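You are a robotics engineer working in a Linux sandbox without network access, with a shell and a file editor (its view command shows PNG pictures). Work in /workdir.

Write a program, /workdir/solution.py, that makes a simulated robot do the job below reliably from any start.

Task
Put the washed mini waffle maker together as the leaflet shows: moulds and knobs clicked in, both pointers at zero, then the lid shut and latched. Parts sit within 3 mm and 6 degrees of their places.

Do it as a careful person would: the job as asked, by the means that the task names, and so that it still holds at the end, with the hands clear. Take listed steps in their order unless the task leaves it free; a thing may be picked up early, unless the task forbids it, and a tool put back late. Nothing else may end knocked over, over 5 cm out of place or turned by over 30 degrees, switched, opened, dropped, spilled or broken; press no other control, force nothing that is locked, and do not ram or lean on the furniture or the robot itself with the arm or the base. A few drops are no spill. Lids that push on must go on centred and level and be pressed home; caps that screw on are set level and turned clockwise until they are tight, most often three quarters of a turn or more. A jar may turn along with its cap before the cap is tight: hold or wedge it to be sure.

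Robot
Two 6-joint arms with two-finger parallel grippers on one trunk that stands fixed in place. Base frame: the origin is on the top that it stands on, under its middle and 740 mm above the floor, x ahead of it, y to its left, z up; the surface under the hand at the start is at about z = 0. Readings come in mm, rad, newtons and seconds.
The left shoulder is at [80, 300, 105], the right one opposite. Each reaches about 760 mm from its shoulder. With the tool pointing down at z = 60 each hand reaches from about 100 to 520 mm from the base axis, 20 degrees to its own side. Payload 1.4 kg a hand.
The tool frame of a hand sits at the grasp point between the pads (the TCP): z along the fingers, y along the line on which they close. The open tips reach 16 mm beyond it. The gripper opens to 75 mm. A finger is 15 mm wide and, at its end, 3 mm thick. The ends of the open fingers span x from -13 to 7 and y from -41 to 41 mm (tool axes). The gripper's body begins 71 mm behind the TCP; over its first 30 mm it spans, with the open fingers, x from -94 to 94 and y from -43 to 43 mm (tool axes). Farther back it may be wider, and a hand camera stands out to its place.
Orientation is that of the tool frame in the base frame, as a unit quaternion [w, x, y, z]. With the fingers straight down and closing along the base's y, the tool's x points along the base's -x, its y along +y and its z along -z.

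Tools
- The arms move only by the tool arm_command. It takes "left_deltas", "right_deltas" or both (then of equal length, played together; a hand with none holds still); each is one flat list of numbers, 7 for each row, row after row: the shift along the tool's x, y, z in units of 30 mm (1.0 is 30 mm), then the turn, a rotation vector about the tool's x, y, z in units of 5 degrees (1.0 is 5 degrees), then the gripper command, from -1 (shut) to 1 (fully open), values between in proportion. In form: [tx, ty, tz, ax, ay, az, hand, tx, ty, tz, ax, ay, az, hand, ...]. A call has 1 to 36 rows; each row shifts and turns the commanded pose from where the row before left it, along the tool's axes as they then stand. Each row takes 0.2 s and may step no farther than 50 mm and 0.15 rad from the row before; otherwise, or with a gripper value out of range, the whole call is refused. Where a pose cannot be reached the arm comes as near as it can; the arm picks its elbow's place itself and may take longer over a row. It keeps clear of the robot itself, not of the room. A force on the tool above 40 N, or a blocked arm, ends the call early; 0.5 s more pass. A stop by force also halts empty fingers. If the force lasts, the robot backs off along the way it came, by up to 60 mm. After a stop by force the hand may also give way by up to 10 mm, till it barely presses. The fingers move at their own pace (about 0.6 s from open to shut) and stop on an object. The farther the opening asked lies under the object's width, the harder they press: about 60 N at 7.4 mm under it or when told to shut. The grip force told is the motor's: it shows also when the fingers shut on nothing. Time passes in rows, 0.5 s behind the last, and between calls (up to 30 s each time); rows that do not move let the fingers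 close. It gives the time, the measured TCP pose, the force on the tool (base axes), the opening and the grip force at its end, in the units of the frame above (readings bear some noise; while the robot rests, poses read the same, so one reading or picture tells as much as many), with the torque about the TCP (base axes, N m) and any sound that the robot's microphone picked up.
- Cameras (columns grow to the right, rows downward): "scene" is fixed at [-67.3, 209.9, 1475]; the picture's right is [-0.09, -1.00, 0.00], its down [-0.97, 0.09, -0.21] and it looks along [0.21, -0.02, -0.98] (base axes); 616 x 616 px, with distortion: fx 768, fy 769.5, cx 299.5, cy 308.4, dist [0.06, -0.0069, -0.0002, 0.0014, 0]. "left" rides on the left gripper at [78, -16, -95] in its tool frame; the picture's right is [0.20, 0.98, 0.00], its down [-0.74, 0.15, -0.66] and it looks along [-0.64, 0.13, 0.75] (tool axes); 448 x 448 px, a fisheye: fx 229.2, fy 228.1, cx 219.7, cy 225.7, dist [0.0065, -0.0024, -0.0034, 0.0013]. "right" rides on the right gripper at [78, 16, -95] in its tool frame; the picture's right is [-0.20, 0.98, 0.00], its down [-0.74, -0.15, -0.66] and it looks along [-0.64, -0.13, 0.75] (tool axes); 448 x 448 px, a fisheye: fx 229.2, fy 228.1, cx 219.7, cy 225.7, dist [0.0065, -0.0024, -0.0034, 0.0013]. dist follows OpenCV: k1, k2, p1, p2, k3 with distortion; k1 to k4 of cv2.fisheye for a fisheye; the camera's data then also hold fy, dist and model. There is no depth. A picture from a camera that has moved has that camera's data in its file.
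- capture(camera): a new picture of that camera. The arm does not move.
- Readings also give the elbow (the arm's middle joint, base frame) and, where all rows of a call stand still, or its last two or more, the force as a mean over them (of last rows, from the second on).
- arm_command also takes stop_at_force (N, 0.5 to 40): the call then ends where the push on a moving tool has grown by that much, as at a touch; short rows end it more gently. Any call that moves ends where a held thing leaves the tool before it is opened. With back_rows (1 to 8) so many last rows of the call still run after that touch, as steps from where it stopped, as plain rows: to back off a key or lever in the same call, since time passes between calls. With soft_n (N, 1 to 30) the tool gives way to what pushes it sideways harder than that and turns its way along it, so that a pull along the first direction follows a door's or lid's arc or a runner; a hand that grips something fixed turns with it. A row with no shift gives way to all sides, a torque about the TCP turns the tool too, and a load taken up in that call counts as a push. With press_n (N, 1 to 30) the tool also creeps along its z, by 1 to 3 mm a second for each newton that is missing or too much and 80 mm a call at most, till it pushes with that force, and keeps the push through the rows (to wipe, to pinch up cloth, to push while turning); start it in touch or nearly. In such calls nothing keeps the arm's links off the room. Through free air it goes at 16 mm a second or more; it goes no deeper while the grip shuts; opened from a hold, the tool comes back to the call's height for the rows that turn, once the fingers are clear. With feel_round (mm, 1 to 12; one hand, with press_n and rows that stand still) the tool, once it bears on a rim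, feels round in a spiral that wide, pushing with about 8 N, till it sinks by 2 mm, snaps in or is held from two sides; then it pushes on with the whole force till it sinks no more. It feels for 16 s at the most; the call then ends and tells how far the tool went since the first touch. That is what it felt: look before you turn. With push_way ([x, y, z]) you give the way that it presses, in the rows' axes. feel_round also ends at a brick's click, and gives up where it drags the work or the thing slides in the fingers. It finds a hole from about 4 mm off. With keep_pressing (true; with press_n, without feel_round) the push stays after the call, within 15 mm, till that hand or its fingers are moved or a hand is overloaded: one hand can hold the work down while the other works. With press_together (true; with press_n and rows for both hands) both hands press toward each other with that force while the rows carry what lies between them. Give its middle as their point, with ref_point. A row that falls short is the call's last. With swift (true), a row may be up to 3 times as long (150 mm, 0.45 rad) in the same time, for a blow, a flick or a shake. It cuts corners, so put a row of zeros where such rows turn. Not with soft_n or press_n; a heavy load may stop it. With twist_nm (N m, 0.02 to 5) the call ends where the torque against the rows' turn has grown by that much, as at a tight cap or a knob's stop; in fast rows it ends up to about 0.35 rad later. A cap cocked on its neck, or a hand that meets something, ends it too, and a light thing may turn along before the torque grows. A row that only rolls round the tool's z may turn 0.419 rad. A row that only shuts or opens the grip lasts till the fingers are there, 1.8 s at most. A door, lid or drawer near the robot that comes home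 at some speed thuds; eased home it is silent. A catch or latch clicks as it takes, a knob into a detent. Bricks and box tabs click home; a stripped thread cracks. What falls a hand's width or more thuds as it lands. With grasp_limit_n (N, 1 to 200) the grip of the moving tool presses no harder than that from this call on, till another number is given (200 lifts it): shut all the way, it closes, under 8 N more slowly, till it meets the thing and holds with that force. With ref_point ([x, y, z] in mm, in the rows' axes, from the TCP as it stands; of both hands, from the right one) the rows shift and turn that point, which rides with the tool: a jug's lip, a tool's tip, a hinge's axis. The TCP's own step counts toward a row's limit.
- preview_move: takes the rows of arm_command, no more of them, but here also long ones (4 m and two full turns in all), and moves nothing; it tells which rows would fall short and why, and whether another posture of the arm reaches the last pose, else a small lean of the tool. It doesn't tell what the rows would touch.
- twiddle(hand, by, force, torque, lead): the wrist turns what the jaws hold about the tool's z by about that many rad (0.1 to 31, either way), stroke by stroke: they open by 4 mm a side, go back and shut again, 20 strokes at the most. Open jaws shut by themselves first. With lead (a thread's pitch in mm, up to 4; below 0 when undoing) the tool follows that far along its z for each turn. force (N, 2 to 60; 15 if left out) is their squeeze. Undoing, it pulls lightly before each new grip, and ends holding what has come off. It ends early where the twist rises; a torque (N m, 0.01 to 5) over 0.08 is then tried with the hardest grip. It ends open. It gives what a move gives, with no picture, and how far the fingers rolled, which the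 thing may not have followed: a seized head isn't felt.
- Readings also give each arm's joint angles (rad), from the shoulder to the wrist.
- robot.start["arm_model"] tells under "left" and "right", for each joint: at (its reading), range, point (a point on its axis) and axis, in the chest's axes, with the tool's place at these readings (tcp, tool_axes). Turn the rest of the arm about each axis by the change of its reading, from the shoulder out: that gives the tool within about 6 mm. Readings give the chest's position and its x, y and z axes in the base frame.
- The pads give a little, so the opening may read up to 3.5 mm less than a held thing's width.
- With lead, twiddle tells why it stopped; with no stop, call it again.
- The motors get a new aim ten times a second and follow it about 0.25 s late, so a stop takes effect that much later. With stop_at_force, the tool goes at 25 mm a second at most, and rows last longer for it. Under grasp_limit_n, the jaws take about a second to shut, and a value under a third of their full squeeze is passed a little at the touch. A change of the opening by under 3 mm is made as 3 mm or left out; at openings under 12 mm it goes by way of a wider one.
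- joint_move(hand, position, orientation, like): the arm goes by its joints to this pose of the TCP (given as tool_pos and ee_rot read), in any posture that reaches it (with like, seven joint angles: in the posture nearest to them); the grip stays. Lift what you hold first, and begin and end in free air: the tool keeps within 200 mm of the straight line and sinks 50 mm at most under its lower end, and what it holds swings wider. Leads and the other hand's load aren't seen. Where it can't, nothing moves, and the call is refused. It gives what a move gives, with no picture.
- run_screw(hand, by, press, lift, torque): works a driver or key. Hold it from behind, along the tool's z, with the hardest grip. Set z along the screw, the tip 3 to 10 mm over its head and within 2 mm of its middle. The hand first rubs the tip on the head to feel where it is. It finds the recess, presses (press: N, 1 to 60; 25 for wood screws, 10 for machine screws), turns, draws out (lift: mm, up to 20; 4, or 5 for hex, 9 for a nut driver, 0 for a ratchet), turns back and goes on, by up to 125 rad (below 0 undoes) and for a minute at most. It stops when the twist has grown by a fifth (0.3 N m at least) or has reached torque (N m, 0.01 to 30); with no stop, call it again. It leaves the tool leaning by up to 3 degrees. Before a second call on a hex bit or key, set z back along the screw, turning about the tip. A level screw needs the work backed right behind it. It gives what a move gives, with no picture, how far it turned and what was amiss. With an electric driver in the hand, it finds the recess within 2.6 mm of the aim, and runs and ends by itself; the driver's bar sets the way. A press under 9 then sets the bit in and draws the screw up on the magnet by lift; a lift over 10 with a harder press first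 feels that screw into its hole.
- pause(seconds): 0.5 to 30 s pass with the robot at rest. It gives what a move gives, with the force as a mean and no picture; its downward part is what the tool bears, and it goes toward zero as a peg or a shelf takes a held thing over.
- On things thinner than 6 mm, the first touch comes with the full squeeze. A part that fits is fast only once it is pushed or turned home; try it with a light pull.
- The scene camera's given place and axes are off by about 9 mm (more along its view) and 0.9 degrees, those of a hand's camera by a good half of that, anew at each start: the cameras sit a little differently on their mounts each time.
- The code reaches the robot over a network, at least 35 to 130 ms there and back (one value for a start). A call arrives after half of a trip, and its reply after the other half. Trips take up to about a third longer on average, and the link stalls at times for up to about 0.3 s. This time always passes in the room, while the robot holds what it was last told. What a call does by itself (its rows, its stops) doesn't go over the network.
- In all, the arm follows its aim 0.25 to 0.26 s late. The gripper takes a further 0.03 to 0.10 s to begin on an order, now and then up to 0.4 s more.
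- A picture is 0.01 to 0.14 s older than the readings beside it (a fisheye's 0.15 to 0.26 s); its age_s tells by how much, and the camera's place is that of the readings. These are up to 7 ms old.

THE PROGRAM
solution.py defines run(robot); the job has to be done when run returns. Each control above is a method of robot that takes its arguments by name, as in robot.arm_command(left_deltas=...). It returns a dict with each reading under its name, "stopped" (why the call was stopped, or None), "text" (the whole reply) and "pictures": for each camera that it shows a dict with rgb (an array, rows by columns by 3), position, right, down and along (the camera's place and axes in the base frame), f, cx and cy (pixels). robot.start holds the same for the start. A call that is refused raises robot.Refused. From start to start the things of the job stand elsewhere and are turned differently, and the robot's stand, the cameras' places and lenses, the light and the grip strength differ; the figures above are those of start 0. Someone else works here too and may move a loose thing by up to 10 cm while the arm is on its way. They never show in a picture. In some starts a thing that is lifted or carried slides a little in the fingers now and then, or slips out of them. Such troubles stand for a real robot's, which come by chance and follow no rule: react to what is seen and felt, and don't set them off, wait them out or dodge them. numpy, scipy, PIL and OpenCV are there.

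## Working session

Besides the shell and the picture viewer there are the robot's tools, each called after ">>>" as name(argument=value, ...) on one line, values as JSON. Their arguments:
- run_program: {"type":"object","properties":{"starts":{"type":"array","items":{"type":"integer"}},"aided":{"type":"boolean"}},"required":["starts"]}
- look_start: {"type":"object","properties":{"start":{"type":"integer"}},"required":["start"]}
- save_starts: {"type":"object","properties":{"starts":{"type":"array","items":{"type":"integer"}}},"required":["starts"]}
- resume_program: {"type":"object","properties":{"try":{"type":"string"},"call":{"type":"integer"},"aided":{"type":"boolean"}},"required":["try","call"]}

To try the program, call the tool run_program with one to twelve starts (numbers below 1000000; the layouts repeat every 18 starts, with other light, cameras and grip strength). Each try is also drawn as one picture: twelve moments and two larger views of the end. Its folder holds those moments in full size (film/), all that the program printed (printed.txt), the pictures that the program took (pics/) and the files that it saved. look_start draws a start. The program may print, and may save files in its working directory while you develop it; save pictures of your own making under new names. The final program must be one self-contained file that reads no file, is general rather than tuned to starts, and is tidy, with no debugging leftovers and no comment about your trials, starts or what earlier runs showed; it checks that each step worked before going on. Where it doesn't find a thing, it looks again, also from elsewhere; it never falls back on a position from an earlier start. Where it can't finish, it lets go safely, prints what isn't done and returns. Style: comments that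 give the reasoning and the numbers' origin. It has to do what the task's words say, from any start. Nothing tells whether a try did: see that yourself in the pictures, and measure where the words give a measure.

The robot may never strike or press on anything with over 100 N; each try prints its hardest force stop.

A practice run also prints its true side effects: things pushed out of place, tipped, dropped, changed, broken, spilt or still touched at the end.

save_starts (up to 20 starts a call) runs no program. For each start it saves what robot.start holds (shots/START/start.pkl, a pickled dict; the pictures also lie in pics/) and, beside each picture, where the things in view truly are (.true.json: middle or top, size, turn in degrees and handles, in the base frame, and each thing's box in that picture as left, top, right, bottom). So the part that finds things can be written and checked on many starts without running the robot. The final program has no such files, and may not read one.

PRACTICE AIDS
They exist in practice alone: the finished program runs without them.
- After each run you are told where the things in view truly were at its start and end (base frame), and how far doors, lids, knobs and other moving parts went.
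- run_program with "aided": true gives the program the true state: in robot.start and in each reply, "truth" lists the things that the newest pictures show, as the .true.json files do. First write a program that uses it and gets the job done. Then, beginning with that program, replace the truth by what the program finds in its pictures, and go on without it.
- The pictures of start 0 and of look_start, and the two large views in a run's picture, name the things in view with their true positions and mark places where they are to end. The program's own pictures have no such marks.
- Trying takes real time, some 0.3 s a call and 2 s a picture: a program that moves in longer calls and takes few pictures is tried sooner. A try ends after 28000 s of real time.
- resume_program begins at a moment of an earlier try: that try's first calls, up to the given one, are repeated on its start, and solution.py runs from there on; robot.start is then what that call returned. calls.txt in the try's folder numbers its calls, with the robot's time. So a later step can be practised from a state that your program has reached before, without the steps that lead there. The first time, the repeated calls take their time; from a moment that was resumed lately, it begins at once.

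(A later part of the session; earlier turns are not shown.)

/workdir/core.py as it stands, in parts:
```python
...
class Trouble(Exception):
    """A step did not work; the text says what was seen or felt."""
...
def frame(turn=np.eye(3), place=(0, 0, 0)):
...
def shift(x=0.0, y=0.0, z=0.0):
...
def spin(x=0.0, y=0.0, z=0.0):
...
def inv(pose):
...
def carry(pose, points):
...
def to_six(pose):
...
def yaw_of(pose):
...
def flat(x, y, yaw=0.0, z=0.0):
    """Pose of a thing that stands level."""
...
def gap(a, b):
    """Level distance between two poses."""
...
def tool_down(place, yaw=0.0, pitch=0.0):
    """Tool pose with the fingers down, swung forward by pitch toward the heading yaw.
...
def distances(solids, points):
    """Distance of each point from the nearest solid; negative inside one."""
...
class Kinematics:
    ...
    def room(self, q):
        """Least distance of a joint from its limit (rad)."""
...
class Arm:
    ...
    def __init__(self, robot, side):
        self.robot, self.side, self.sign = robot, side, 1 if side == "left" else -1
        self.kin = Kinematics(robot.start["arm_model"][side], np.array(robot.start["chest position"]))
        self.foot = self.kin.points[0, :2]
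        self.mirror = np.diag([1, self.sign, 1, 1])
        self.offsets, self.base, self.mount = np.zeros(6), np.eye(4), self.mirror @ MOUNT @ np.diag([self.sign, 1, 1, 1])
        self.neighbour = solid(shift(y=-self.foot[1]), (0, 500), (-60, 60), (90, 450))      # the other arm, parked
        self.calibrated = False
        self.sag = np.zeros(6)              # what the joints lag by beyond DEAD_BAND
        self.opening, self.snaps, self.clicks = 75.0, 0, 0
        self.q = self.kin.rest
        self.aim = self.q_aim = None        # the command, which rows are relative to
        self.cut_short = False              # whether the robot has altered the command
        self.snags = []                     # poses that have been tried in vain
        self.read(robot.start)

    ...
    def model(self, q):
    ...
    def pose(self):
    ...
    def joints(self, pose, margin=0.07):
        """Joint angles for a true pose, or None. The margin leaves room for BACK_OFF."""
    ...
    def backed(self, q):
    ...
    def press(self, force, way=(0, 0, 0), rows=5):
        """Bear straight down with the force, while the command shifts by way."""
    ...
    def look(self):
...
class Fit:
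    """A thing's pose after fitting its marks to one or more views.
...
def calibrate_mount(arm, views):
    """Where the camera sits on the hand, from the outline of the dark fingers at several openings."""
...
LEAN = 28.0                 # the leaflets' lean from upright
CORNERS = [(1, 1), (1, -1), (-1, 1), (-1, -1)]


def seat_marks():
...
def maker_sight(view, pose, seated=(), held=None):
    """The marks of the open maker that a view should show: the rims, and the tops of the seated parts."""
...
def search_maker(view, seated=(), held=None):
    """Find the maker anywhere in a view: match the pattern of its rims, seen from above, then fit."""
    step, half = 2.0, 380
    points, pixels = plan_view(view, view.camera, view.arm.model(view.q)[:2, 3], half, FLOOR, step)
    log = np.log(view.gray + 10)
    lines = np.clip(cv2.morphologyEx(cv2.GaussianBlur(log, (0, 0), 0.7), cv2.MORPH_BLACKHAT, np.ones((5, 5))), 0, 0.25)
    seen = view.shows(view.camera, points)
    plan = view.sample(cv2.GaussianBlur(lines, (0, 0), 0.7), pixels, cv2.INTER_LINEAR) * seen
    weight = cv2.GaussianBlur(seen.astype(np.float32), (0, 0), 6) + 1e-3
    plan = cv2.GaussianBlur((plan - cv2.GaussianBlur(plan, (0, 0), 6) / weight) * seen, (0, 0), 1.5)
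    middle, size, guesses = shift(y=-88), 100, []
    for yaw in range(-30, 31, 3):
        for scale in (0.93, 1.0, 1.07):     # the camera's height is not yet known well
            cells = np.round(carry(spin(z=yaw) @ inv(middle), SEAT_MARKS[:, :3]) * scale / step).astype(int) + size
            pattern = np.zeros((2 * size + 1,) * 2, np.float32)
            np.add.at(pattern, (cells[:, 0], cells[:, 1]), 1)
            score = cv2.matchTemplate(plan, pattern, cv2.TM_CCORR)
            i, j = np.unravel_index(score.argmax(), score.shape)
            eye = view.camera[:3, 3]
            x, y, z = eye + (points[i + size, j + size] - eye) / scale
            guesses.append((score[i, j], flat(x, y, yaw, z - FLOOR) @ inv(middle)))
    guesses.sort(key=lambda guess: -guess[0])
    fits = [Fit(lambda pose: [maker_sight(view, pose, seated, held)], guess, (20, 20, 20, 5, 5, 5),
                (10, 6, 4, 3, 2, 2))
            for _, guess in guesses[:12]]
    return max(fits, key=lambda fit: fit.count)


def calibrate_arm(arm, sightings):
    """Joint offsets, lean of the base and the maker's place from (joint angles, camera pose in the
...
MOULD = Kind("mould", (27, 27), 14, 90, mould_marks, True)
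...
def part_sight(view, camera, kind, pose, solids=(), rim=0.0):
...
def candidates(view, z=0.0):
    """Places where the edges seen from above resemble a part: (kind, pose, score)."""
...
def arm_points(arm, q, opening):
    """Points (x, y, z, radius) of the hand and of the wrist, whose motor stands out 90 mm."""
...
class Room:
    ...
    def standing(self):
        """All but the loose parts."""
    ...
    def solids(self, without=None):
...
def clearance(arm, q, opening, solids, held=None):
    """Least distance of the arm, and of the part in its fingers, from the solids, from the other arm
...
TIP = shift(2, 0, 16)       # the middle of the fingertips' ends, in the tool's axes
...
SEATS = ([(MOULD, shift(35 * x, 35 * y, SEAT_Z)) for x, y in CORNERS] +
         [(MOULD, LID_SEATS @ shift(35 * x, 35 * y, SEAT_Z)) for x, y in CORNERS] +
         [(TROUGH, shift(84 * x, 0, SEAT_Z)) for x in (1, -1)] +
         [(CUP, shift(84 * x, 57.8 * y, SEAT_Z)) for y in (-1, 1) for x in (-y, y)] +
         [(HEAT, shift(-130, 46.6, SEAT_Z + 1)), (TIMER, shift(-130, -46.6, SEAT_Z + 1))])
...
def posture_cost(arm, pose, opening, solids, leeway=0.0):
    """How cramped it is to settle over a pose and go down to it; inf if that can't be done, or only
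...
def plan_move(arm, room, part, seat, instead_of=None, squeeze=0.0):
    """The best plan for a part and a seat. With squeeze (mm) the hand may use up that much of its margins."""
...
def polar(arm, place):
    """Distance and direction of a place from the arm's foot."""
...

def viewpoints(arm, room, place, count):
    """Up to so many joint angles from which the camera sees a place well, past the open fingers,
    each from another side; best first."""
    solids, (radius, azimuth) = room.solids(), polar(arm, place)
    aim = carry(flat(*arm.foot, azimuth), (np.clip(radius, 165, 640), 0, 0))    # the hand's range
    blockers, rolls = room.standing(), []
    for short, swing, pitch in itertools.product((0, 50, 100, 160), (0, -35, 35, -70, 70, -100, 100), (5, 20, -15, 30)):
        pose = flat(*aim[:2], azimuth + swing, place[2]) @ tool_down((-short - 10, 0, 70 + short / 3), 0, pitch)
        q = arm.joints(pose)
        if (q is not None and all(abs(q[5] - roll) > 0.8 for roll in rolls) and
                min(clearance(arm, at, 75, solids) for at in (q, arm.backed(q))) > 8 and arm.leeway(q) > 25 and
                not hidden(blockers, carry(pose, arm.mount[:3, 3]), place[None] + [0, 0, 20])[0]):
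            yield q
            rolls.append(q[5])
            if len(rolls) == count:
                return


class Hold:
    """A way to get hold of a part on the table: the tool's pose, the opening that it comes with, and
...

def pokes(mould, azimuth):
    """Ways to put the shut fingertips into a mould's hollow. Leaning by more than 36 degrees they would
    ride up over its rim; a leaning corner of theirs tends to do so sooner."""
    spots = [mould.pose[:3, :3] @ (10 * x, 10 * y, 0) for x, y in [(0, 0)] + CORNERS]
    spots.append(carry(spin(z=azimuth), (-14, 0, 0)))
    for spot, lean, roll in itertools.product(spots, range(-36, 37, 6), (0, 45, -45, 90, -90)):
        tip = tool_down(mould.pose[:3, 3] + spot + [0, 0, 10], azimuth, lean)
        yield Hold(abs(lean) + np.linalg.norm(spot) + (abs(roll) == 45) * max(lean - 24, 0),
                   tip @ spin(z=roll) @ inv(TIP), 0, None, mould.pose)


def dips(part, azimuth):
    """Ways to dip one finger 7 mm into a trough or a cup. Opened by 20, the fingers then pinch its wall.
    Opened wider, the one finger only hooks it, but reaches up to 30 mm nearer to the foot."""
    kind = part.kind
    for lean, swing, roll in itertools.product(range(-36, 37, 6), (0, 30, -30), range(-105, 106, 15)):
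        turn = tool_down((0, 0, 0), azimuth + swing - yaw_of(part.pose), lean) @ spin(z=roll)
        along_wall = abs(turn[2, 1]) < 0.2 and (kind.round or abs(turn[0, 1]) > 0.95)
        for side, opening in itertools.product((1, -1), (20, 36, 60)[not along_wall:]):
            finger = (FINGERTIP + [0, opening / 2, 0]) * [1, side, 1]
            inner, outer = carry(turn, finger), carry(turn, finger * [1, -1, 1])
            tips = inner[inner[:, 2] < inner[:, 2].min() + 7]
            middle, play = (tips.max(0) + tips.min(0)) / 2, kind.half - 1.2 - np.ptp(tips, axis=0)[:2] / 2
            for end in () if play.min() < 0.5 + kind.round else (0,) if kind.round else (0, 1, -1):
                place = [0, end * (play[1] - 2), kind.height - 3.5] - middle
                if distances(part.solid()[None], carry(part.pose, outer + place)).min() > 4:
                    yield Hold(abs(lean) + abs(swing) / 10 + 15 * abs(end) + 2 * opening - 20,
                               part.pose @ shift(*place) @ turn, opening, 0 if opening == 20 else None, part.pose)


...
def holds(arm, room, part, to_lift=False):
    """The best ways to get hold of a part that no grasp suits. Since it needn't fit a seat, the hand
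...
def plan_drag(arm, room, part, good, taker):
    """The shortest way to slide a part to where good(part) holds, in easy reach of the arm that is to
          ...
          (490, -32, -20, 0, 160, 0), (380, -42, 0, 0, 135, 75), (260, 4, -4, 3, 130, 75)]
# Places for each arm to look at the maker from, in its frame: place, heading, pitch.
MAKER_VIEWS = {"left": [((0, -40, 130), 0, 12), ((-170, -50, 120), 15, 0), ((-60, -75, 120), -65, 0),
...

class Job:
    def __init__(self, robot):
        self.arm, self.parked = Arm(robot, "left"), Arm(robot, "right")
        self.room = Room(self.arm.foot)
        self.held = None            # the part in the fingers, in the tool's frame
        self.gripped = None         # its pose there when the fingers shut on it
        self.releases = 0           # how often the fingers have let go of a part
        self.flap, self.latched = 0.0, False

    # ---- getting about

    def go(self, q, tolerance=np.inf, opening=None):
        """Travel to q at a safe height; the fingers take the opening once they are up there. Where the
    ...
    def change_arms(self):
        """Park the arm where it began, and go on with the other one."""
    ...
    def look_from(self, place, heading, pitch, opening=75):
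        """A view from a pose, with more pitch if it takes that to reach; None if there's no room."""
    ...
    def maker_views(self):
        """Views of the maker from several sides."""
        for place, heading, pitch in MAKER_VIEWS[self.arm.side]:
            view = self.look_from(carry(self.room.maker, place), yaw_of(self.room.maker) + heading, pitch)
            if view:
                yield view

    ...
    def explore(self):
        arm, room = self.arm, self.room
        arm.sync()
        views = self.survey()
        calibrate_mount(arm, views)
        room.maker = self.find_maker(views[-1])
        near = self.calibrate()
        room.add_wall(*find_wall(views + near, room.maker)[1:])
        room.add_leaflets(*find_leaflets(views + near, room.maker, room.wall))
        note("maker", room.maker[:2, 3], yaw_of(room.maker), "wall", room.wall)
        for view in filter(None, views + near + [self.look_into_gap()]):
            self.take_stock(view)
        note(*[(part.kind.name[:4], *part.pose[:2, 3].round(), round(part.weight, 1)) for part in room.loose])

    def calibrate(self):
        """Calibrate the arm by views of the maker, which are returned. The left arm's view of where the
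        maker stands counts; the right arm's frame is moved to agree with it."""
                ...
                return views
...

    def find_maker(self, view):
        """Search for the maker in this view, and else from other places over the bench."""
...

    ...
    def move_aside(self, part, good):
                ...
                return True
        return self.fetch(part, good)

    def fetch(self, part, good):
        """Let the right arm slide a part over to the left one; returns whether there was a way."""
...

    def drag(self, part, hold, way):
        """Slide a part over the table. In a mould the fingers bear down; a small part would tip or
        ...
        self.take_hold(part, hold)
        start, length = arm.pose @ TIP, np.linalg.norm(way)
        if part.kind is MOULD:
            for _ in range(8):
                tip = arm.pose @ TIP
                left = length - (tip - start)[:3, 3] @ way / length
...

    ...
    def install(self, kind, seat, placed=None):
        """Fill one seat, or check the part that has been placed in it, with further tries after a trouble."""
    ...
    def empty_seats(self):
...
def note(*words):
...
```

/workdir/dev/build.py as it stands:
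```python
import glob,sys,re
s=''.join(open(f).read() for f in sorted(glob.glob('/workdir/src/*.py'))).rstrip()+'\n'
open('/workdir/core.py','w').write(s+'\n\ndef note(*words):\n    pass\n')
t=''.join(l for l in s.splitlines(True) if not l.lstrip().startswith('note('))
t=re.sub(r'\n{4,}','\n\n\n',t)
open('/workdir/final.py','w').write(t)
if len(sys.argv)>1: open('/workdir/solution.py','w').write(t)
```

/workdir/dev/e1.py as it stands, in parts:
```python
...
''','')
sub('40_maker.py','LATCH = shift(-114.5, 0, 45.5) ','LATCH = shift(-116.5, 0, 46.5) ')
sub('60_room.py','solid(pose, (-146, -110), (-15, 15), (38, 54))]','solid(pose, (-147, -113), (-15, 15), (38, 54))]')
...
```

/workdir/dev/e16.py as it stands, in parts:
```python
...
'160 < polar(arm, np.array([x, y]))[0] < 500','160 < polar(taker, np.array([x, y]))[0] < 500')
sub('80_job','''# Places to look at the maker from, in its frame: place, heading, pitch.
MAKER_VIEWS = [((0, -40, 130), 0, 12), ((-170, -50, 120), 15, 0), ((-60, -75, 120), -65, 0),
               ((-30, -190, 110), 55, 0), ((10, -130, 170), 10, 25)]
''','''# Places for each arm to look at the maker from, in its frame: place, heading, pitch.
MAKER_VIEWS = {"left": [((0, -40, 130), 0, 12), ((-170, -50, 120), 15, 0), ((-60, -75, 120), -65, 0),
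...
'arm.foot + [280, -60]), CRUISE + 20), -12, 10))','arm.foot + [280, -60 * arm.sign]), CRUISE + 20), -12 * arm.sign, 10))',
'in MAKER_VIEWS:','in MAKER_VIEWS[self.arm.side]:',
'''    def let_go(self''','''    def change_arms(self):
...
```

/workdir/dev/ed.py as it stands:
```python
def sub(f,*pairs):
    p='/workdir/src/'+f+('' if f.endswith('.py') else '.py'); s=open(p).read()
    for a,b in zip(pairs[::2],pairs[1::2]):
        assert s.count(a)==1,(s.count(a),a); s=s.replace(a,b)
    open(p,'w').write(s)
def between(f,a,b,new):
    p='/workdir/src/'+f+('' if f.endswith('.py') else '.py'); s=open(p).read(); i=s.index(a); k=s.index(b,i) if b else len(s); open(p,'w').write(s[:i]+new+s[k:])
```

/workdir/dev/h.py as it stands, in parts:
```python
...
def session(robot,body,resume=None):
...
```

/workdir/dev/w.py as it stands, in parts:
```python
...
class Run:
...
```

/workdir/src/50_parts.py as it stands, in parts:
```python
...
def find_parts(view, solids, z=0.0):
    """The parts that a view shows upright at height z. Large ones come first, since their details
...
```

View /workdir/v/a.png

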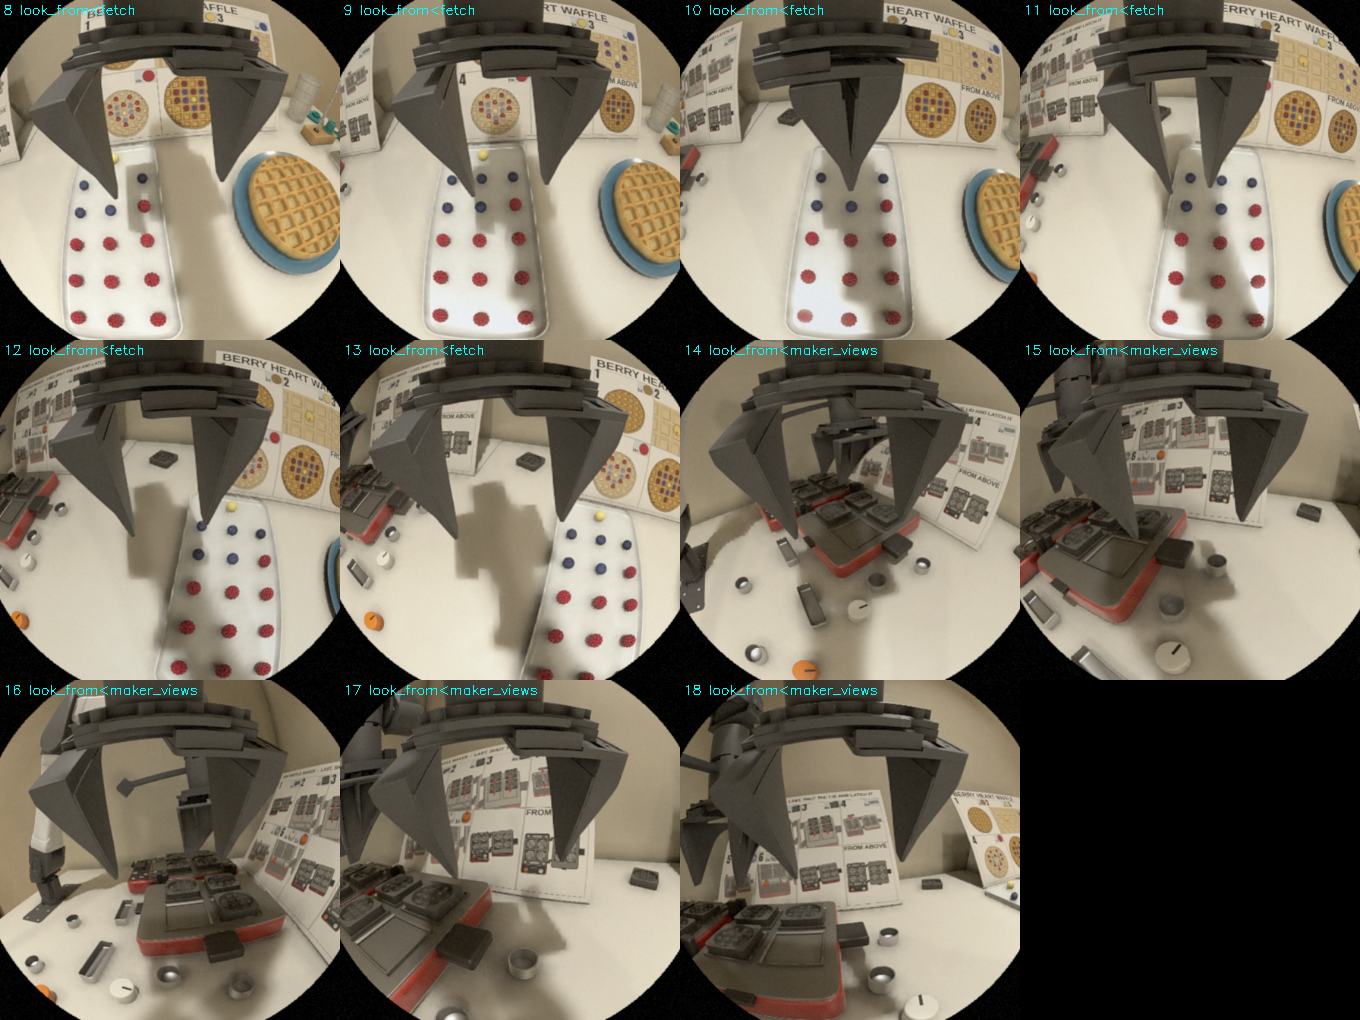

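```bash
cd /workdir; sed -n 128,256p src/50_parts.py; cd dev; python - <<'E'
from w import *
np.set_printoptions(precision=1,suppress=True,linewidth=200)
R=Run('046_start125')
print([(p.kind.name[:4],p.pose[:2,3],round(p.weight,1)) for p in R[8].job.room.loose if p.weight>.5])
for i in (12,13,14,15,16,17,18):
    v=R[i]; room=v.job.room
    print(i,[(p.kind.name[:4],p.pose[:3,3],round(p.weight,1)) for p in find_parts(v,room.standing())])
print(to_six(inv(R[8].arm.mount)@R[14].arm.mount))
E
```

```text
        scores.append(np.maximum(np.tanh(line / 0.1), 0.6 * np.tanh(step / 0.15)).clip(0).mean(1))
    return np.max(scores, 0), seen.mean()


def colours(view, camera, pose, points):
    return view.sample(view.rgb, view.project(camera, carry(pose, points))[None], cv2.INTER_LINEAR)[0].astype(float)


def pointer_of(view, camera, pose):
    """Direction of the darkest ray on a knob's top, how much darker it is than the rays 40 degrees to
    its sides, and how rough the rest of the top is (both as logarithms). Glare and the edges of
    shadows are too soft to count as rough."""
    angles = np.arange(0, 360, 5)
    rays = np.array([[r * np.cos(a), r * np.sin(a), 18] for a in np.radians(angles) for r in (4, 6, 8, 10)])
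    light = np.log(colours(view, camera, pose, rays).max(1) + 10).reshape(len(angles), -1)
    dark = np.sort(np.minimum(np.roll(light, 8, 0), np.roll(light, -8, 0)) - light, 1)[:, :3].mean(1)
    rough = np.abs(light - (np.roll(light, 4, 0) + np.roll(light, -4, 0)) / 2)
    best = angles[dark.argmax()]
    return wrap(best), dark.max(), rough[np.abs(wrap(angles - best)) > 60].mean()


def confirm(view, kind, guess, solids):
    """The part that a candidate really is, or None. Colours are taken against the surroundings,
    so that the light and the camera's cast drop out."""
    camera, (x, y), grid = view.camera, kind.half, np.linspace(-0.6, 0.6, 5)
    outer = np.log(colours(view, camera, guess, rectangle(x + 7, y + 7, kind.height / 2, 1, 0, 4, 5)[:, :3]) + 5)

    def tints(points):
        return np.log(colours(view, camera, guess, points) + 5) - np.percentile(outer, 70, axis=0)

    on_table = guess[2, 3] < 10
    if kind is TIMER:
        turn, dark, rough = pointer_of(view, camera, guess)
        if dark < 0.12 or rough > 0.08:
            return None
        # Glare whitens the middle of the top; its edge is over 0.7 redder than blue if orange, under 0.2 if white.
        warmth = np.percentile(tints(circle(11.5, 17.5, 1, 0, 24)[:, :3]) @ [1, 0, -1], 80)
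        kind, guess = HEAT if warmth > 0.4 else TIMER, guess @ spin(z=turn)
    else:
        inner = tints([[a * x, b * y, kind.height] for a in grid for b in grid])
        tint = np.median(inner, 0)
        if abs(tint[0] - tint[2]) > 0.3 or (kind is MOULD and on_table and tint.mean() > -0.5):
            return None
        if kind is CUP and inner.mean(1).std() < 0.15:      # bright steel always shows a glint
            return None
    fit = fit_part(view, kind, guess, solids, sink=1.5 if kind is TROUGH and on_table else 3)
    whole = len(kind.marks(carry(inv(fit.pose), camera[:3, 3])))
    if fit.share < (0.68 if kind is CUP else 0.55) or fit.count < (0.4 if kind.round else 0.45) * whole:
        return None
    if kind is TROUGH:      # any two long edges look like its sides, so both ends have to show
        for side in (1, -1):
            end = fit.marks[side * fit.marks[:, 7] > 0.5]
            if not len(end) or (view.find_edges(inv(fit.pose) @ camera, end, 4)[2] > 0.04).sum() < 3:
                return None
    if kind.period == 360:
        turn, dark, rough = pointer_of(view, camera, fit.pose)
        if abs(turn) > 12 or dark < 0.3 or rough > 0.035:
            return None
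    distance = np.linalg.norm(fit.pose[:3, 3] - camera[:3, 3])
    return Part(kind, flat(*fit.pose[:2, 3], yaw_of(fit.pose), fit.pose[2, 3]), (fit.count / whole * 250 / distance) ** 2)


def find_parts(view, solids, z=0.0):
    """The parts that a view shows upright at height z. Large ones come first, since their details
    resemble small ones."""
    eye, parts, taken = view.camera[:3, 3], [], []
    order = [MOULD, TIMER, TROUGH, CUP]
    for kind, guess, _ in sorted(candidates(view, z), key=lambda found: (order.index(found[0]), -found[2])):
        top = carry(guess, [[0, 0, kind.height]])
        if hidden(np.array(taken), eye, top)[0] or hidden(solids, eye, Part(kind, guess).outline() + [0, 0, 15]).mean() > 0.6:
            continue
        part = confirm(view, kind, guess, solids)
        if part:
            parts.append(part)
            taken.append(part.solid(grow=8))
    return parts


def candidates(view, z=0.0):
    """Places where the edges seen from above resemble a part: (kind, pose, score)."""
    camera, step, fields = view.camera, 1.5, []
    height, ahead = camera[2, 3] - z - 15, camera[:2, 2] / np.linalg.norm(camera[:2, 2])
    for level in (z, z + 15):       # the parts' feet and their tops
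        points, pixels = plan_view(view, camera, camera[:2, 3] + 0.6 * height * ahead, 1.65 * height, level, step)
        gx, gy = np.gradient(cv2.GaussianBlur(view.sample(np.log(view.gray + 10), pixels, cv2.INTER_LINEAR), (0, 0), 0.7))
        # Every clear edge counts alike, however strong: shadows and glints change contrast a lot.
        fields.append(np.array([gx, gy]) * view.shows(camera, points) / (np.hypot(gx, gy) + 0.025))
    feet, tops = fields
    toward = (camera[:2, 3] - points[..., :2]).astype(np.float32)

    def match(images, marks, values):
        """Mean over the marks of the images times the marks' values, for each place in the plan."""
        cells = np.round(marks[:, :2] / step).astype(int)
        reach, score = np.abs(cells).max(), 0
        for image, weights in zip(images, values):
            pattern = np.zeros((2 * reach + 1,) * 2, np.float32)
            np.add.at(pattern, tuple(cells.T + reach), weights / len(marks))
            score = score + cv2.filter2D(image, -1, pattern)
        return score

    def dark_top(marks):
        return match(tops, marks, marks[:, 6:8].T)

    def any_top(marks):
        """With the edges' angles doubled, it is all one which side is brighter."""
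        def doubled(x, y):
            return np.array([x * x - y * y, 2 * x * y]) / (np.hypot(x, y) + 1e-6)
        return match(doubled(*tops), marks, doubled(*marks[:, 6:8].T))

    def silhouette(marks):
        """The outline of a dull box is its foot on the near sides and its top on the far ones."""
        score = 0
        for normal in np.unique(marks[:, 6:8], axis=0).astype(np.float32):
            side, field = marks[marks[:, 6:8] @ normal > 0.9], np.where(toward @ normal > 0, feet, tops)
            score = score + match([field[0] * normal[0] + field[1] * normal[1]], side, [len(side) / len(marks)])
        return score

    shapes = [(MOULD, 10, np.vstack([rectangle(27, 27, 0, 1, 0, 5, 1.5), circle(24.2, 0, 1, 0, 100)]), dark_top, 0.3),
              (TROUGH, 6, rectangle(10.5, 33.5, 0, 1, 0, 2, 1.5), silhouette, 0.6),
              (CUP, 1, circle(12.1, 0, 1, 0, 100), dark_top, 0.45), (TIMER, 360, circle(13.3, 0, 1, 0, 100), any_top, 0.3)]
    found = []
    for kind, turn, outline, score, least in shapes:
        yaws = range(0, max(kind.period, 1), turn)
        scores = [score(moved(spin(z=yaw), outline)) for yaw in yaws]
        best, which = np.max(scores, 0), np.argmax(scores, 0)
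        for i, j in np.argwhere((best > least) & (best == cv2.dilate(best, np.ones((13, 13))))):
            found.append((kind, flat(*points[i, j, :2], yaws[which[i, j]], z), best[i, j]))
    return found

[('drip', array([285.5, 130.4]), np.float64(2.3)), ('drip', array([288.9, 251.9]), np.float64(2.6)), ('corn', array([197.4, 213.8]), np.float64(4.9)), ('corn', array([190.6,  94.5]), np.float64(1.7)), ('time', array([331.8,  89.5]), np.float64(5.9)), ('heat', array([239.5,  52.2]), np.float64(4.2)), ('corn', array([378.1, 111.6]), np.float64(7.1)), ('corn', array([457.4,  89.9]), np.float64(13.2))]
12 [('moul', array([654.8, -71.8,   4. ]), np.float64(0.1)), ('corn', array([454.6, 109.9,  -0.6]), np.float64(0.3)), ('corn', array([374.2, 134.4,   0.2]), np.float64(0.3))]
13 [('moul', array([650.9, -74. ,   4. ]), np.float64(0.1)), ('heat', array([221.9,  71.9,   2.5]), np.float64(0.5)), ('drip', array([273.3, 155.5,   0.4]), np.float64(0.4)), ('corn', array([371.6, 132.8,   1.1]), np.float64(0.3))]
14 [('time', array([313.4, 103.4,   1. ]), np.float64(0.5)), ('heat', array([216.3,  69.5,   1.1]), np.float64(0.5)), ('drip', array([267.9, 148.7,   0.1]), np.float64(0.5)), ('drip', array([278.5, 277. ,   0.6]), np.float64(0.3)), ('corn', array([439.6,  98.3,  -0.7]), np.float64(0.5)), ('corn', array([180.3, 239.2,   1.2]), np.float64(0.5)), ('corn', array([166.3, 116.9,  -2.5]), np.float64(0.8))]
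15 [('time', array([314.8, 106. ,   2.7]), np.float64(0.8)), ('corn', array([441.4, 100.3,   2.2]), np.float64(1.0))]
16 [('time', array([306.8, 103.3,   3.6]), np.float64(1.1)), ('drip', array([257.5, 150.1,   1.2]), np.float64(0.6)), ('drip', array([265.2, 281.1,   0.5]), np.float64(0.2)), ('corn', array([161.9, 246.4,  -0.1]), np.float64(0.4)), ('corn', array([151.5, 118. ,  -0.2]), np.float64(0.4)), ('corn', array([355.2, 128. ,  -0.7]), np.float64(0.8))]
17 [('corn', array([438.7, 103.8,   3.6]), np.float64(2.1))]
18 [('time', array([314.7, 105.4,   0.8]), np.float64(0.9))]
[-2.5  1.3 11.1  0.  -0.  -0. ]
```

```bash
cd /workdir; cat > dev/e18.py <<'E'
from ed import *
between('80_job','# Places for each arm to look','\n\nclass Job','''# Places to look at the maker from, in its frame: place, heading, pitch.
MAKER_VIEWS = [((0, -40, 130), 0, 12), ((-170, -50, 120), 15, 0), ((-60, -75, 120), -65, 0),
               ((-30, -190, 110), 55, 0), ((10, -130, 170), 10, 25)]
''')
sub('80_job','in MAKER_VIEWS[self.arm.side]:','in MAKER_VIEWS:','near = self.calibrate()','near = self.calibrate_on_maker()')
sub('20_arm','''        self.calibrated = False
''','')
between('80_job','    def calibrate(self):','    def find_maker(','''    def calibrate_on_maker(self):
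        """Calibrate the arm and find the maker's exact place; returns the views that served."""
        arm, room = self.arm, self.room
        for _ in range(3):      # a maker that is moved meanwhile spoils the round
            views, sightings = [], []
            for view in self.maker_views():
                fit = Fit(lambda pose: [maker_sight(view, pose)], room.maker, LOOSE, (10, 6, 4, 3, 2, 2))
                if fit.share < 0.7:
                    fit = search_maker(view)
                if fit.share > 0.6:
                    views.append(view)
                    sightings.append((view.q, inv(fit.pose) @ view.camera))
                    room.maker, error = calibrate_arm(arm, sightings)
            note("calibrated", len(sightings), error if sightings else 0)
            if len(sightings) > 2 and error < 2:
                return views
        raise Trouble("the views of the maker do not agree")

    def calibrate_on_mould(self, mould):
        """Calibrate the right arm, which has no good view of the maker, and shift its frame so that it
        sees the mould where the left arm does. Before that, the two disagree by up to 30 mm."""
        arm, sightings = self.arm, []
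        views = [self.look_from((*arm.foot + [300, 40 * i], 140), 5 * i, 0, opening)
                 for i, opening in enumerate((75, 50, 0, 25, 50, 75))]
        calibrate_mount(arm, [view for view in views if view])
        for count, margin in ((1, 35), (3, 15)):
            for q in viewpoints(arm, self.room, mould.pose[:3, 3], count, margin):
                self.go(q)
                view = arm.look()
                guesses = [flat(*pose[:2, 3], yaw_of(mould.pose)) for kind, pose, _ in candidates(view)
                           if kind is MOULD and gap(pose, mould.pose) < 50]
                fit = max((Fit(lambda pose: [part_sight(view, view.camera, MOULD, pose)], guess, LOOSE, (8, 5, 3, 2, 2))
                           for guess in guesses + [mould.pose]), key=lambda fit: fit.count)
                note("  mould", fit.share, fit.count, len(guesses), to_six(inv(mould.pose) @ fit.pose) * [1, 1, 1, 57, 57, 57], q)
                if fit.share > 0.55 and fit.count > 30:
                    sightings.append((view.q, inv(fit.pose) @ view.camera))
                    seen, error = calibrate_arm(arm, sightings)
                    arm.base = shift(*(mould.pose - seen)[:2, 3]) @ arm.base
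                    note("  tuned", error, arm.offsets * 1000, to_six(arm.base))
            if not sightings:
                raise Trouble("the right hand's camera does not find the far mould")
        mould.pose = flat(*mould.pose[:2, 3], yaw_of(seen))

''')
between('80_job','    def fetch(','    def drag(','''    def fetch(self, mould, good):
        """Let the right arm slide a mould over to the left one; returns whether there was a way."""
        left, right, room = self.arm, self.parked, self.room
        if plan_drag(right, room, mould, good, left) is None:
            return False
        self.change_arms()
        self.calibrate_on_mould(mould)
        drag = plan_drag(right, room, mould, good, left)
        if drag:
            self.drag(mould, *drag)
        self.change_arms()
        return bool(drag)

''')
sub('80_job','return self.fetch(part, good)','return part.kind is MOULD and self.fetch(part, good)')
sub('70_plan','def viewpoints(arm, room, place, count):','def viewpoints(arm, room, place, count, margin=8):','for at in (q, arm.backed(q))) > 8 and','for at in (q, arm.backed(q))) > margin and')
sub('40_maker','''guess, (20, 20, 20, 5, 5, 5),
                (10, 6, 4, 3, 2, 2))
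''','''guess, LOOSE, (10, 6, 4, 3, 2, 2))
''','''CORNERS = [(1, 1), (1, -1), (-1, 1), (-1, -1)]
''','''CORNERS = [(1, 1), (1, -1), (-1, 1), (-1, -1)]
LOOSE = (20, 20, 20, 5, 5, 5)       # how far off an arm that isn't calibrated may see a thing (mm, degrees)
''')
E
cd dev && python e18.py && cd .. && python dev/build.py && python dev/lint.py final.py; cat > dev/t124.py <<'E'
from w import *
np.set_printoptions(precision=1,suppress=True,linewidth=200)
for name,i in(('045_start125',47),('045_start127',45),('045_start136',44)):
    R=Run(name); v=R[i]; j=v.job; room=j.room; L,Rr=j.arm,j.parked
    p=max((p for p in room.loose if p.kind is MOULD),key=lambda p:polar(L,p.pose[:3,3])[0]); p.weight=2; print(name,p.pose[:2,3])
    for c,m in((1,35),(3,15)):
        for q in viewpoints(Rr,room,p.pose[:3,3],c,m):
            P=Rr.model(q); print('  ',m,P[:3,3],'lean',np.degrees(np.arccos(-P[2,2])).round(),'roll',q[5].round(1),'dist',np.linalg.norm(carry(P,Rr.mount[:3,3])-p.pose[:3,3]).round(),clearance(Rr,q,75,room.solids()).round())
    seat=SEATS[7][1]; d=plan_drag(Rr,room,p,lambda there: plan_move(L,room,there,seat,p).grip is not None,L)
    print(d and (d[1],d[0].cost,np.degrees(np.arccos(-d[0].pose[2,2])),Rr.joints(d[0].pose)))
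E
python dev/t124.py
```

```text
undefined set() set() unused set() set() set()
 local unused calibrate_on_mould {'error'}
045_start125 [662.  -73.8]
   35 [ 500.1 -134.7  123.4] lean 20.0 roll 0.0 dist 336.0 71.0
   15 [ 556.2 -113.6  103.4] lean 30.0 roll 0.0 dist 272.0 30.0
None
045_start127 [ 595.9 -113.3]
   35 [538.2 -97.   86.3] lean 30.0 roll 0.7 dist 219.0 45.0
   15 [ 539.3 -133.1   86.3] lean 30.0 roll 0.0 dist 219.0 18.0
   15 [432.3 -67.  122.9] lean 20.0 roll 0.8 dist 333.0 106.0
   15 [ 496.5 -251.2  122.9] lean 20.0 roll -0.8 dist 333.0 49.0
(array([-150.5,  116. ,    0. ]), np.float64(28.457353736106516), np.float64(24.00000000000002), array([ 0.4,  0.8,  1.1,  0.8,  1.6, -1.5]))
045_start136 [ 593.  -115.3]
   35 [535.3 -98.9  85.8] lean 30.0 roll 0.7 dist 219.0 49.0
   15 [ 536.3 -134.9   85.8] lean 30.0 roll 0.0 dist 219.0 23.0
   15 [429.5 -68.8 122.4] lean 20.0 roll 0.8 dist 333.0 105.0
   15 [ 493.4 -253.   122.4] lean 20.0 roll -0.8 dist 333.0 54.0
(array([-149.9,  116.8,    0. ]), np.float64(23.445326465760047), np.float64(18.000000000000007), array([ 0.4,  1. ,  0.9,  1. ,  1.6, -1.5]))
```

```bash
cd /workdir; cat > dev/t125.py <<'E'
from w import *
np.set_printoptions(precision=1,suppress=True,linewidth=200)
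R=Run('045_start125'); v=R[47]; j=v.job; room=j.room; L,Rr=j.arm,j.parked
print([(p.kind.name[:4],p.pose[:2,3],round(p.weight,1)) for p in room.loose if p.weight>.3], room.rightmost)
print([(s[[9,10,11]],s[12:15]) for s in room.fixed[-2:]])
p=max((p for p in room.loose if p.kind is MOULD),key=lambda p:polar(L,p.pose[:3,3])[0]); p.weight=2
for rem in (0,1):
    if rem: room.loose=[o for o in room.loose if o.kind is not MOULD or o is p]
    H=holds(Rr,room,p); print(len(H),[(int(np.degrees(np.arccos(-h.pose[2,2])).round()),int(h.cost),float(Rr.joints(h.pose)[5].round(1))) for h in H[:8]])
    seat=SEATS[7][1]; d=plan_drag(Rr,room,p,lambda there: plan_move(L,room,there,seat,p).grip is not None,L)
    print(d and (d[1],d[0].cost,np.degrees(np.arccos(-d[0].pose[2,2])),Rr.joints(d[0].pose)))
E
python dev/t125.py
```

```text
[('corn', array([104.3, 382.8]), np.float64(0.5)), ('corn', array([321.8, 111. ]), np.float64(0.4)), ('drip', array([285.5, 130.4]), np.float64(2.3)), ('drip', array([288.9, 251.9]), np.float64(2.6)), ('corn', array([197.4, 213.8]), np.float64(4.9)), ('corn', array([190.6,  94.5]), np.float64(1.7)), ('time', array([331.8,  89.5]), np.float64(5.9)), ('heat', array([239.5,  52.2]), np.float64(4.2)), ('corn', array([378.1, 111.6]), np.float64(7.1)), ('moul', array([564. , -17.3]), np.float64(1.9)), ('moul', array([662. , -73.8]), np.float64(0.4)), ('corn', array([457.1,  89.9]), np.float64(10.4))] -119.47365026071294
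[(array([   0. ,    0.9, -350.2]), array([127.5, 434.6, 222.5])), (array([   0. ,    0.9, -350.2]), array([127.5, 365.9, 222.5]))]
2 [(36, 80, -0.7), (36, 80, -0.7)]
None
2 [(36, 80, -0.7), (36, 80, -0.7)]
(array([-229.7,   69.6,    0. ]), np.float64(80.08393684146691), np.float64(36.00000000000001), array([ 0.4,  1.1,  0.7,  0.7,  1.6, -0.7]))
```

```bash
cd /workdir; cat > dev/t126.py <<'E'
from w import *
np.set_printoptions(precision=1,suppress=True,linewidth=200)
R=Run('045_start125'); v=R[47]; j=v.job; room=j.room; L,arm=j.arm,j.parked
p=max((p for p in room.loose if p.kind is MOULD),key=lambda p:polar(L,p.pose[:3,3])[0]); p.weight=2
room.loose=[o for o in room.loose if o.kind is not MOULD]; S=room.solids(); az=polar(arm,p.pose[:3,3])[1]; print(polar(arm,p.pose[:3,3]),room.gap)
for lean in (24,30,36,42,48):
  for roll in (0,45,-45,90,-90):
    pose=tool_down(p.pose[:3,3]+carry(spin(z=az),(-14,0,0))+[0,0,10],az,lean)@spin(z=roll)@inv(TIP)
    q=arm.joints(pose,0.1)
    if q is None: print(lean,roll,'no ik'); break
    P=arm_points(arm,q,0); d=np.array([distances(s[None],P[:,:3])-P[:,3] for s in S]); a,b=np.unravel_index(d.argmin(),d.shape)
    print(lean,roll,q,d.min().round(1),a,b-len(P),P[b],posture_cost(arm,pose,0,S))
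E
python dev/t126.py
```

```text
(np.float64(643.0342080529584), np.float64(20.593101168925156)) [570.3 -68.7]
24 0 no ik
30 0 no ik
36 0 no ik
42 0 [0.4 1.  0.9 0.5 1.6 0. ] 6.8 0 -170 [644.4 -77.2   6.8   0. ] 0.000272468175001309
42 45 [0.3 0.9 1.  0.4 1.5 0.7] -21.8 6 -34 [ 648.2 -184.   108.     6. ] inf
42 -45 [ 0.4  0.9  1.   0.4  1.6 -0.7] 6.3 0 -170 [645.5 -81.6   6.3   0. ] 2.219562262012092
42 90 [0.3 0.9 1.3 0.3 1.5 1.5] -24.8 6 -37 [ 633.8 -187.    68.1    6. ] inf
42 -90 [ 0.4  0.9  1.3  0.3  1.6 -1.5] -13.6 6 -12 [ 597.5 -186.8   81.9   23. ] inf
48 0 [0.4 0.9 1.2 0.3 1.6 0. ] -0.3 0 -12 [ 514.1 -112.3   22.7   23. ] inf
48 45 [0.3 0.9 1.2 0.2 1.5 0.7] -22.9 6 -34 [ 638.8 -187.6  103.5    6. ] inf
48 -45 [ 0.4  0.9  1.2  0.2  1.6 -0.7] 5.9 0 -170 [645.9 -81.4   5.9   0. ] 2.229340998628703
48 90 [0.3 0.8 1.4 0.1 1.5 1.5] -26.8 6 -37 [ 628.4 -189.    62.3    6. ] inf
48 -90 [ 0.5  0.8  1.4  0.1  1.6 -1.5] -12.2 6 -12 [ 590.9 -189.2   72.5   23. ] inf
```

```bash
cd /workdir; cat > dev/e19.py <<'E'
from ed import *
sub('70_plan','def viewpoints(arm, room, place, count, margin=8):','def viewpoints(arm, room, place, count):','for at in (q, arm.backed(q))) > margin and','for at in (q, arm.backed(q))) > 8 and')
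between('70_plan','def pokes(','def dips(','''def pokes(mould, azimuth):
    """Ways to put the shut fingertips into a mould's hollow. Leaning far, they ride up over its rim:
    their tapered sides and corners from about 40 degrees on, their straight backs only later."""
    spots = [mould.pose[:3, :3] @ (10 * x, 10 * y, 0) for x, y in [(0, 0)] + CORNERS]
    spots.append(carry(spin(z=azimuth), (-14, 0, 0)))
    for spot, lean, roll in itertools.product(spots, range(-36, 49, 6), (0, 45, -45, 90, -90)):
        tip = tool_down(mould.pose[:3, 3] + spot + [0, 0, 10], azimuth, lean)
        if lean < 40 or not roll:
            yield Hold(abs(lean) + np.linalg.norm(spot) + (abs(roll) == 45) * max(lean - 24, 0),
                       tip @ spin(z=roll) @ inv(TIP), 0, None, mould.pose)


''')
between('80_job','    def calibrate_on_mould(','    def find_maker(','''    def calibrate_on_mould(self, mould):
        """Calibrate the right arm, which has no good view of the maker, on a mould that the left one has seen.
        At first the two disagree by up to 30 mm, so it draws near in steps, each of which corrects its frame."""
        arm = self.arm
        views = [self.look_from((*arm.foot + [300, 40 * i], 140), 5 * i, 0, opening)
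                 for i, opening in enumerate((75, 50, 0, 25, 50, 75))]
        calibrate_mount(arm, [view for view in views if view])
        azimuth, misses = polar(arm, mould.pose[:3, 3])[1], 0
        for short, z in ((160, 125), (110, 105), (60, 85), (25, 65)):
            view = self.look_from(mould.pose[:3, 3] + carry(spin(z=azimuth), (-short, 0, z)), azimuth, 15)
            fit = view and search_mould(view, mould.pose)
            note("  mould", *([fit.share, fit.count, to_six(inv(mould.pose) @ fit.pose) * [1, 1, 1, 57, 57, 57], arm.q] if fit else []))
            if fit and fit.share > 0.55 and fit.count > 30:
                seen = calibrate_arm(arm, [(view.q, inv(fit.pose) @ view.camera)])[0]
                arm.base = shift(*(mould.pose - seen)[:2, 3]) @ arm.base
                note("  tuned", arm.offsets * 1000, to_six(arm.base))
            elif (misses := misses + 1) > 1:
                raise Trouble("the right hand's camera does not find the far mould")

''')
sub('50_parts','def candidates(view','''def search_mould(view, expected):
    """Fit a mould within 50 mm of where it is expected, in the view of an arm that isn't calibrated."""
    guesses = [flat(*pose[:2, 3], yaw_of(expected)) for kind, pose, _ in candidates(view)
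               if kind is MOULD and gap(pose, expected) < 50]
    return max((Fit(lambda pose: [part_sight(view, view.camera, MOULD, pose)], guess, LOOSE, (8, 5, 3, 2, 2))
                for guess in guesses + [expected]), key=lambda fit: fit.count)


def candidates(view''')
sub('80_job','''        start, length = arm.pose @ TIP, np.linalg.norm(way)
        if part.kind is MOULD:
''','''        start, length = arm.pose @ TIP, np.linalg.norm(way)
        if part.kind is MOULD:
            arm.press(3)
''')
E
cd dev && python e19.py && cd .. && python dev/build.py && python dev/lint.py final.py; cat > dev/t124.py <<'E'
from w import *
np.set_printoptions(precision=1,suppress=True,linewidth=200)
for name,i in(('045_start125',47),('045_start127',45),('045_start136',44)):
    R=Run(name); v=R[i]; j=v.job; room=j.room; L,Rr=j.arm,j.parked
    p=max((p for p in room.loose if p.kind is MOULD),key=lambda p:polar(L,p.pose[:3,3])[0]); p.weight=2; print(name,p.pose[:2,3])
    room.loose=[o for o in room.loose if o.kind is not MOULD or o is p]; az=polar(Rr,p.pose[:3,3])[1]
    for short,z in ((160, 125), (110, 105), (60, 85), (25, 65)):
        for e in range(0,30,3):
            q=Rr.joints(tool_down(p.pose[:3,3]+carry(spin(z=az),(-short,0,z)),az,15+e))
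            if q is not None and clearance(Rr,q,75,room.solids())>8: print('  ',short,15+e,round(clearance(Rr,q,75,room.solids())),end=''); break
        else: print('  ',short,'none',end='')
    seat=SEATS[7][1]
    for a in (L,Rr):
        d=plan_drag(a,room,p,lambda there: plan_move(L,room,there,seat,p).grip is not None,L)
        print(d and (d[1],d[0].cost,np.degrees(np.arccos(-d[0].pose[2,2])),a.joints(d[0].pose)))
R=Run('046_start125')
for i in (12,13,15,17):
    v=R[i]; P=flat(662,-74,yaw_of([p for p in R[7].job.room.loose if p.kind is MOULD][0].pose)); f=search_mould(v,P); print(f.share,f.count,to_six(inv(P)@f.pose)*[1,1,1,57,57,57])
E
python dev/t124.py
```

```text
undefined set() set() unused set() set() set()
045_start125 [662.  -73.8]
   160 18 58   110 27 25   60 33 11   25 noneNone
(array([-229.7,   69.6,    0. ]), np.float64(55.744356224815036), np.float64(42.00000000000002), array([0.4, 1.1, 0.7, 0.6, 1.6, 0. ]))
045_start127 [ 595.9 -113.3]
   160 15 95   110 15 44   60 27 12   25 none(array([-150.5,  116. ,    0. ]), np.float64(83.60301145711205), np.float64(36.00000000000001), array([ 0.7,  1.2,  0.6,  0.8,  1.6, -1.6]))
(array([-150.5,  116. ,    0. ]), np.float64(28.457353736106516), np.float64(24.00000000000002), array([ 0.4,  0.8,  1.1,  0.8,  1.6, -1.5]))
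045_start136 [ 593.  -115.3]
   160 15 100   110 15 49   60 24 12   25 none(array([-149.9,  116.8,    0. ]), np.float64(78.371135957573), np.float64(36.00000000000001), array([ 0.7,  1.2,  0.6,  0.8,  1.6, -1.5]))
(array([-149.9,  116.8,    0. ]), np.float64(23.445326465760047), np.float64(18.000000000000007), array([ 0.4,  1. ,  0.9,  1. ,  1.6, -1.5]))
0.7168141592920354 81 [-5.6 14.3  9.1 -1.1 -0.9 -2.4]
0.6875 77 [-6.5 15.   7.4 -1.2 -1.5 -2.2]
0.631578947368421 60 [-7.  22.3 -4.8  0.6 -2.2 -1.9]
0.6526315789473685 62 [-3.2 26.2 -4.2  0.6 -2.4 -2.3]
```

```bash
cd /workdir; python - <<'E'
import sys; sys.path.insert(0,'dev')
from ed import *
sub('80_job','((160, 125), (110, 105), (60, 85), (25, 65))','((160, 125), (110, 105), (70, 90))')
E
python dev/build.py; cat > solution.py <<'E'
import sys; sys.path.insert(0,'/workdir/dev')
from x3 import *
_r=Job.recover; N=[0]
def rec(j):
    N[0]+=1
    if N[0]>2: raise ValueError('enough')
    return _r(j)
Job.recover=rec
def body(j):
    for kind,seat in j.empty_seats()[:1]: j.install(kind,seat)
def run(robot): session(robot,body,('046_start125',CALL))
E
ls runs/046_start125/*.pkl; grep STATE runs/046_start125/notes.txt; sed -n 1,3p runs/046_start125/calls.txt; wc -l runs/046_start125/calls.txt
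```

```text
runs/046_start125/log.pkl
runs/046_start125/s260.pkl
260 p5 STATE mould t 561.50
1 0.8 s joint_move
2 4.2 s arm_command
3 4.3 s capture
777 runs/046_start125/calls.txt
```

```bash
cd /workdir; sed -i 's/CALL/260/' solution.py
```

```text
(no output)
```

>>> resume_program(try="046_start125", call=260)

```text
start 125: the program ran to its end; ended at 1127 s after 254 calls; force stops 0; side effects: none; picture: runs/047_start125/film.png
truly, at the start (base frame, mm): mini waffle maker middle [381.0, 409.0, 28.0], turned -85.0 degrees; drip trough middle [275.0, 254.0, 8.0], turned -87.0 degrees; drip trough middle [270.0, 133.0, 8.0], turned -96.0 degrees; corner cup middle [183.0, 214.0, 8.0], turned -122.0 degrees; corner cup middle [175.0, 96.0, 8.0], turned -98.0 degrees; corner cup middle [440.0, 93.0, 8.0], turned -122.0 degrees; corner cup middle [365.0, 115.0, 8.0], turned -100.0 degrees; mini mould middle [182.0, -14.0, 7.0], turned -79.0 degrees; mini mould middle [170.0, -112.0, 7.0], turned -68.0 degrees; mini mould middle [341.0, -16.0, 7.0], turned -102.0 degrees; mini mould middle [333.0, -96.0, 7.0], turned -90.0 degrees; mini mould middle [421.0, 15.0, 7.0], turned -93.0 degrees; mini mould middle [414.0, -95.0, 7.0], turned -83.0 degrees; mini mould middle [546.0, -13.0, 7.0], turned -85.0 degrees; mini mould middle [642.0, -68.0, 7.0], turned -112.0 degrees; heat knob middle [224.0, 55.0, 9.0], turned -111.0 degrees
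truly, at the end (base frame, mm): mini waffle maker middle [381.0, 409.0, 28.0], turned -85.0 degrees; drip trough middle [275.0, 254.0, 8.0], turned -87.0 degrees; drip trough middle [270.0, 133.0, 8.0], turned -96.0 degrees; corner cup middle [183.0, 214.0, 8.0], turned -122.0 degrees; corner cup middle [175.0, 96.0, 8.0], turned -98.0 degrees; corner cup middle [440.0, 93.0, 8.0], turned -122.0 degrees; corner cup middle [365.0, 115.0, 8.0], turned -100.0 degrees; mini mould middle [436.0, 457.0, 43.0], turned 5.0 degrees; mini mould middle [458.0, 204.0, 43.0], turned 5.0 degrees; mini mould middle [442.0, 388.0, 43.0], turned -85.0 degrees; mini mould middle [372.0, 382.0, 43.0], turned -85.0 degrees; mini mould middle [367.0, 451.0, 43.0], turned -85.0 degrees; mini mould middle [452.0, 274.0, 43.0], turned 5.0 degrees; mini mould middle [382.0, 268.0, 43.0], turned -85.0 degrees; mini mould middle [388.0, 198.0, 43.0], turned -85.0 degrees; heat knob middle [224.0, 55.0, 9.0], turned -111.0 degrees
real 650 cpu 107 pics 67
```

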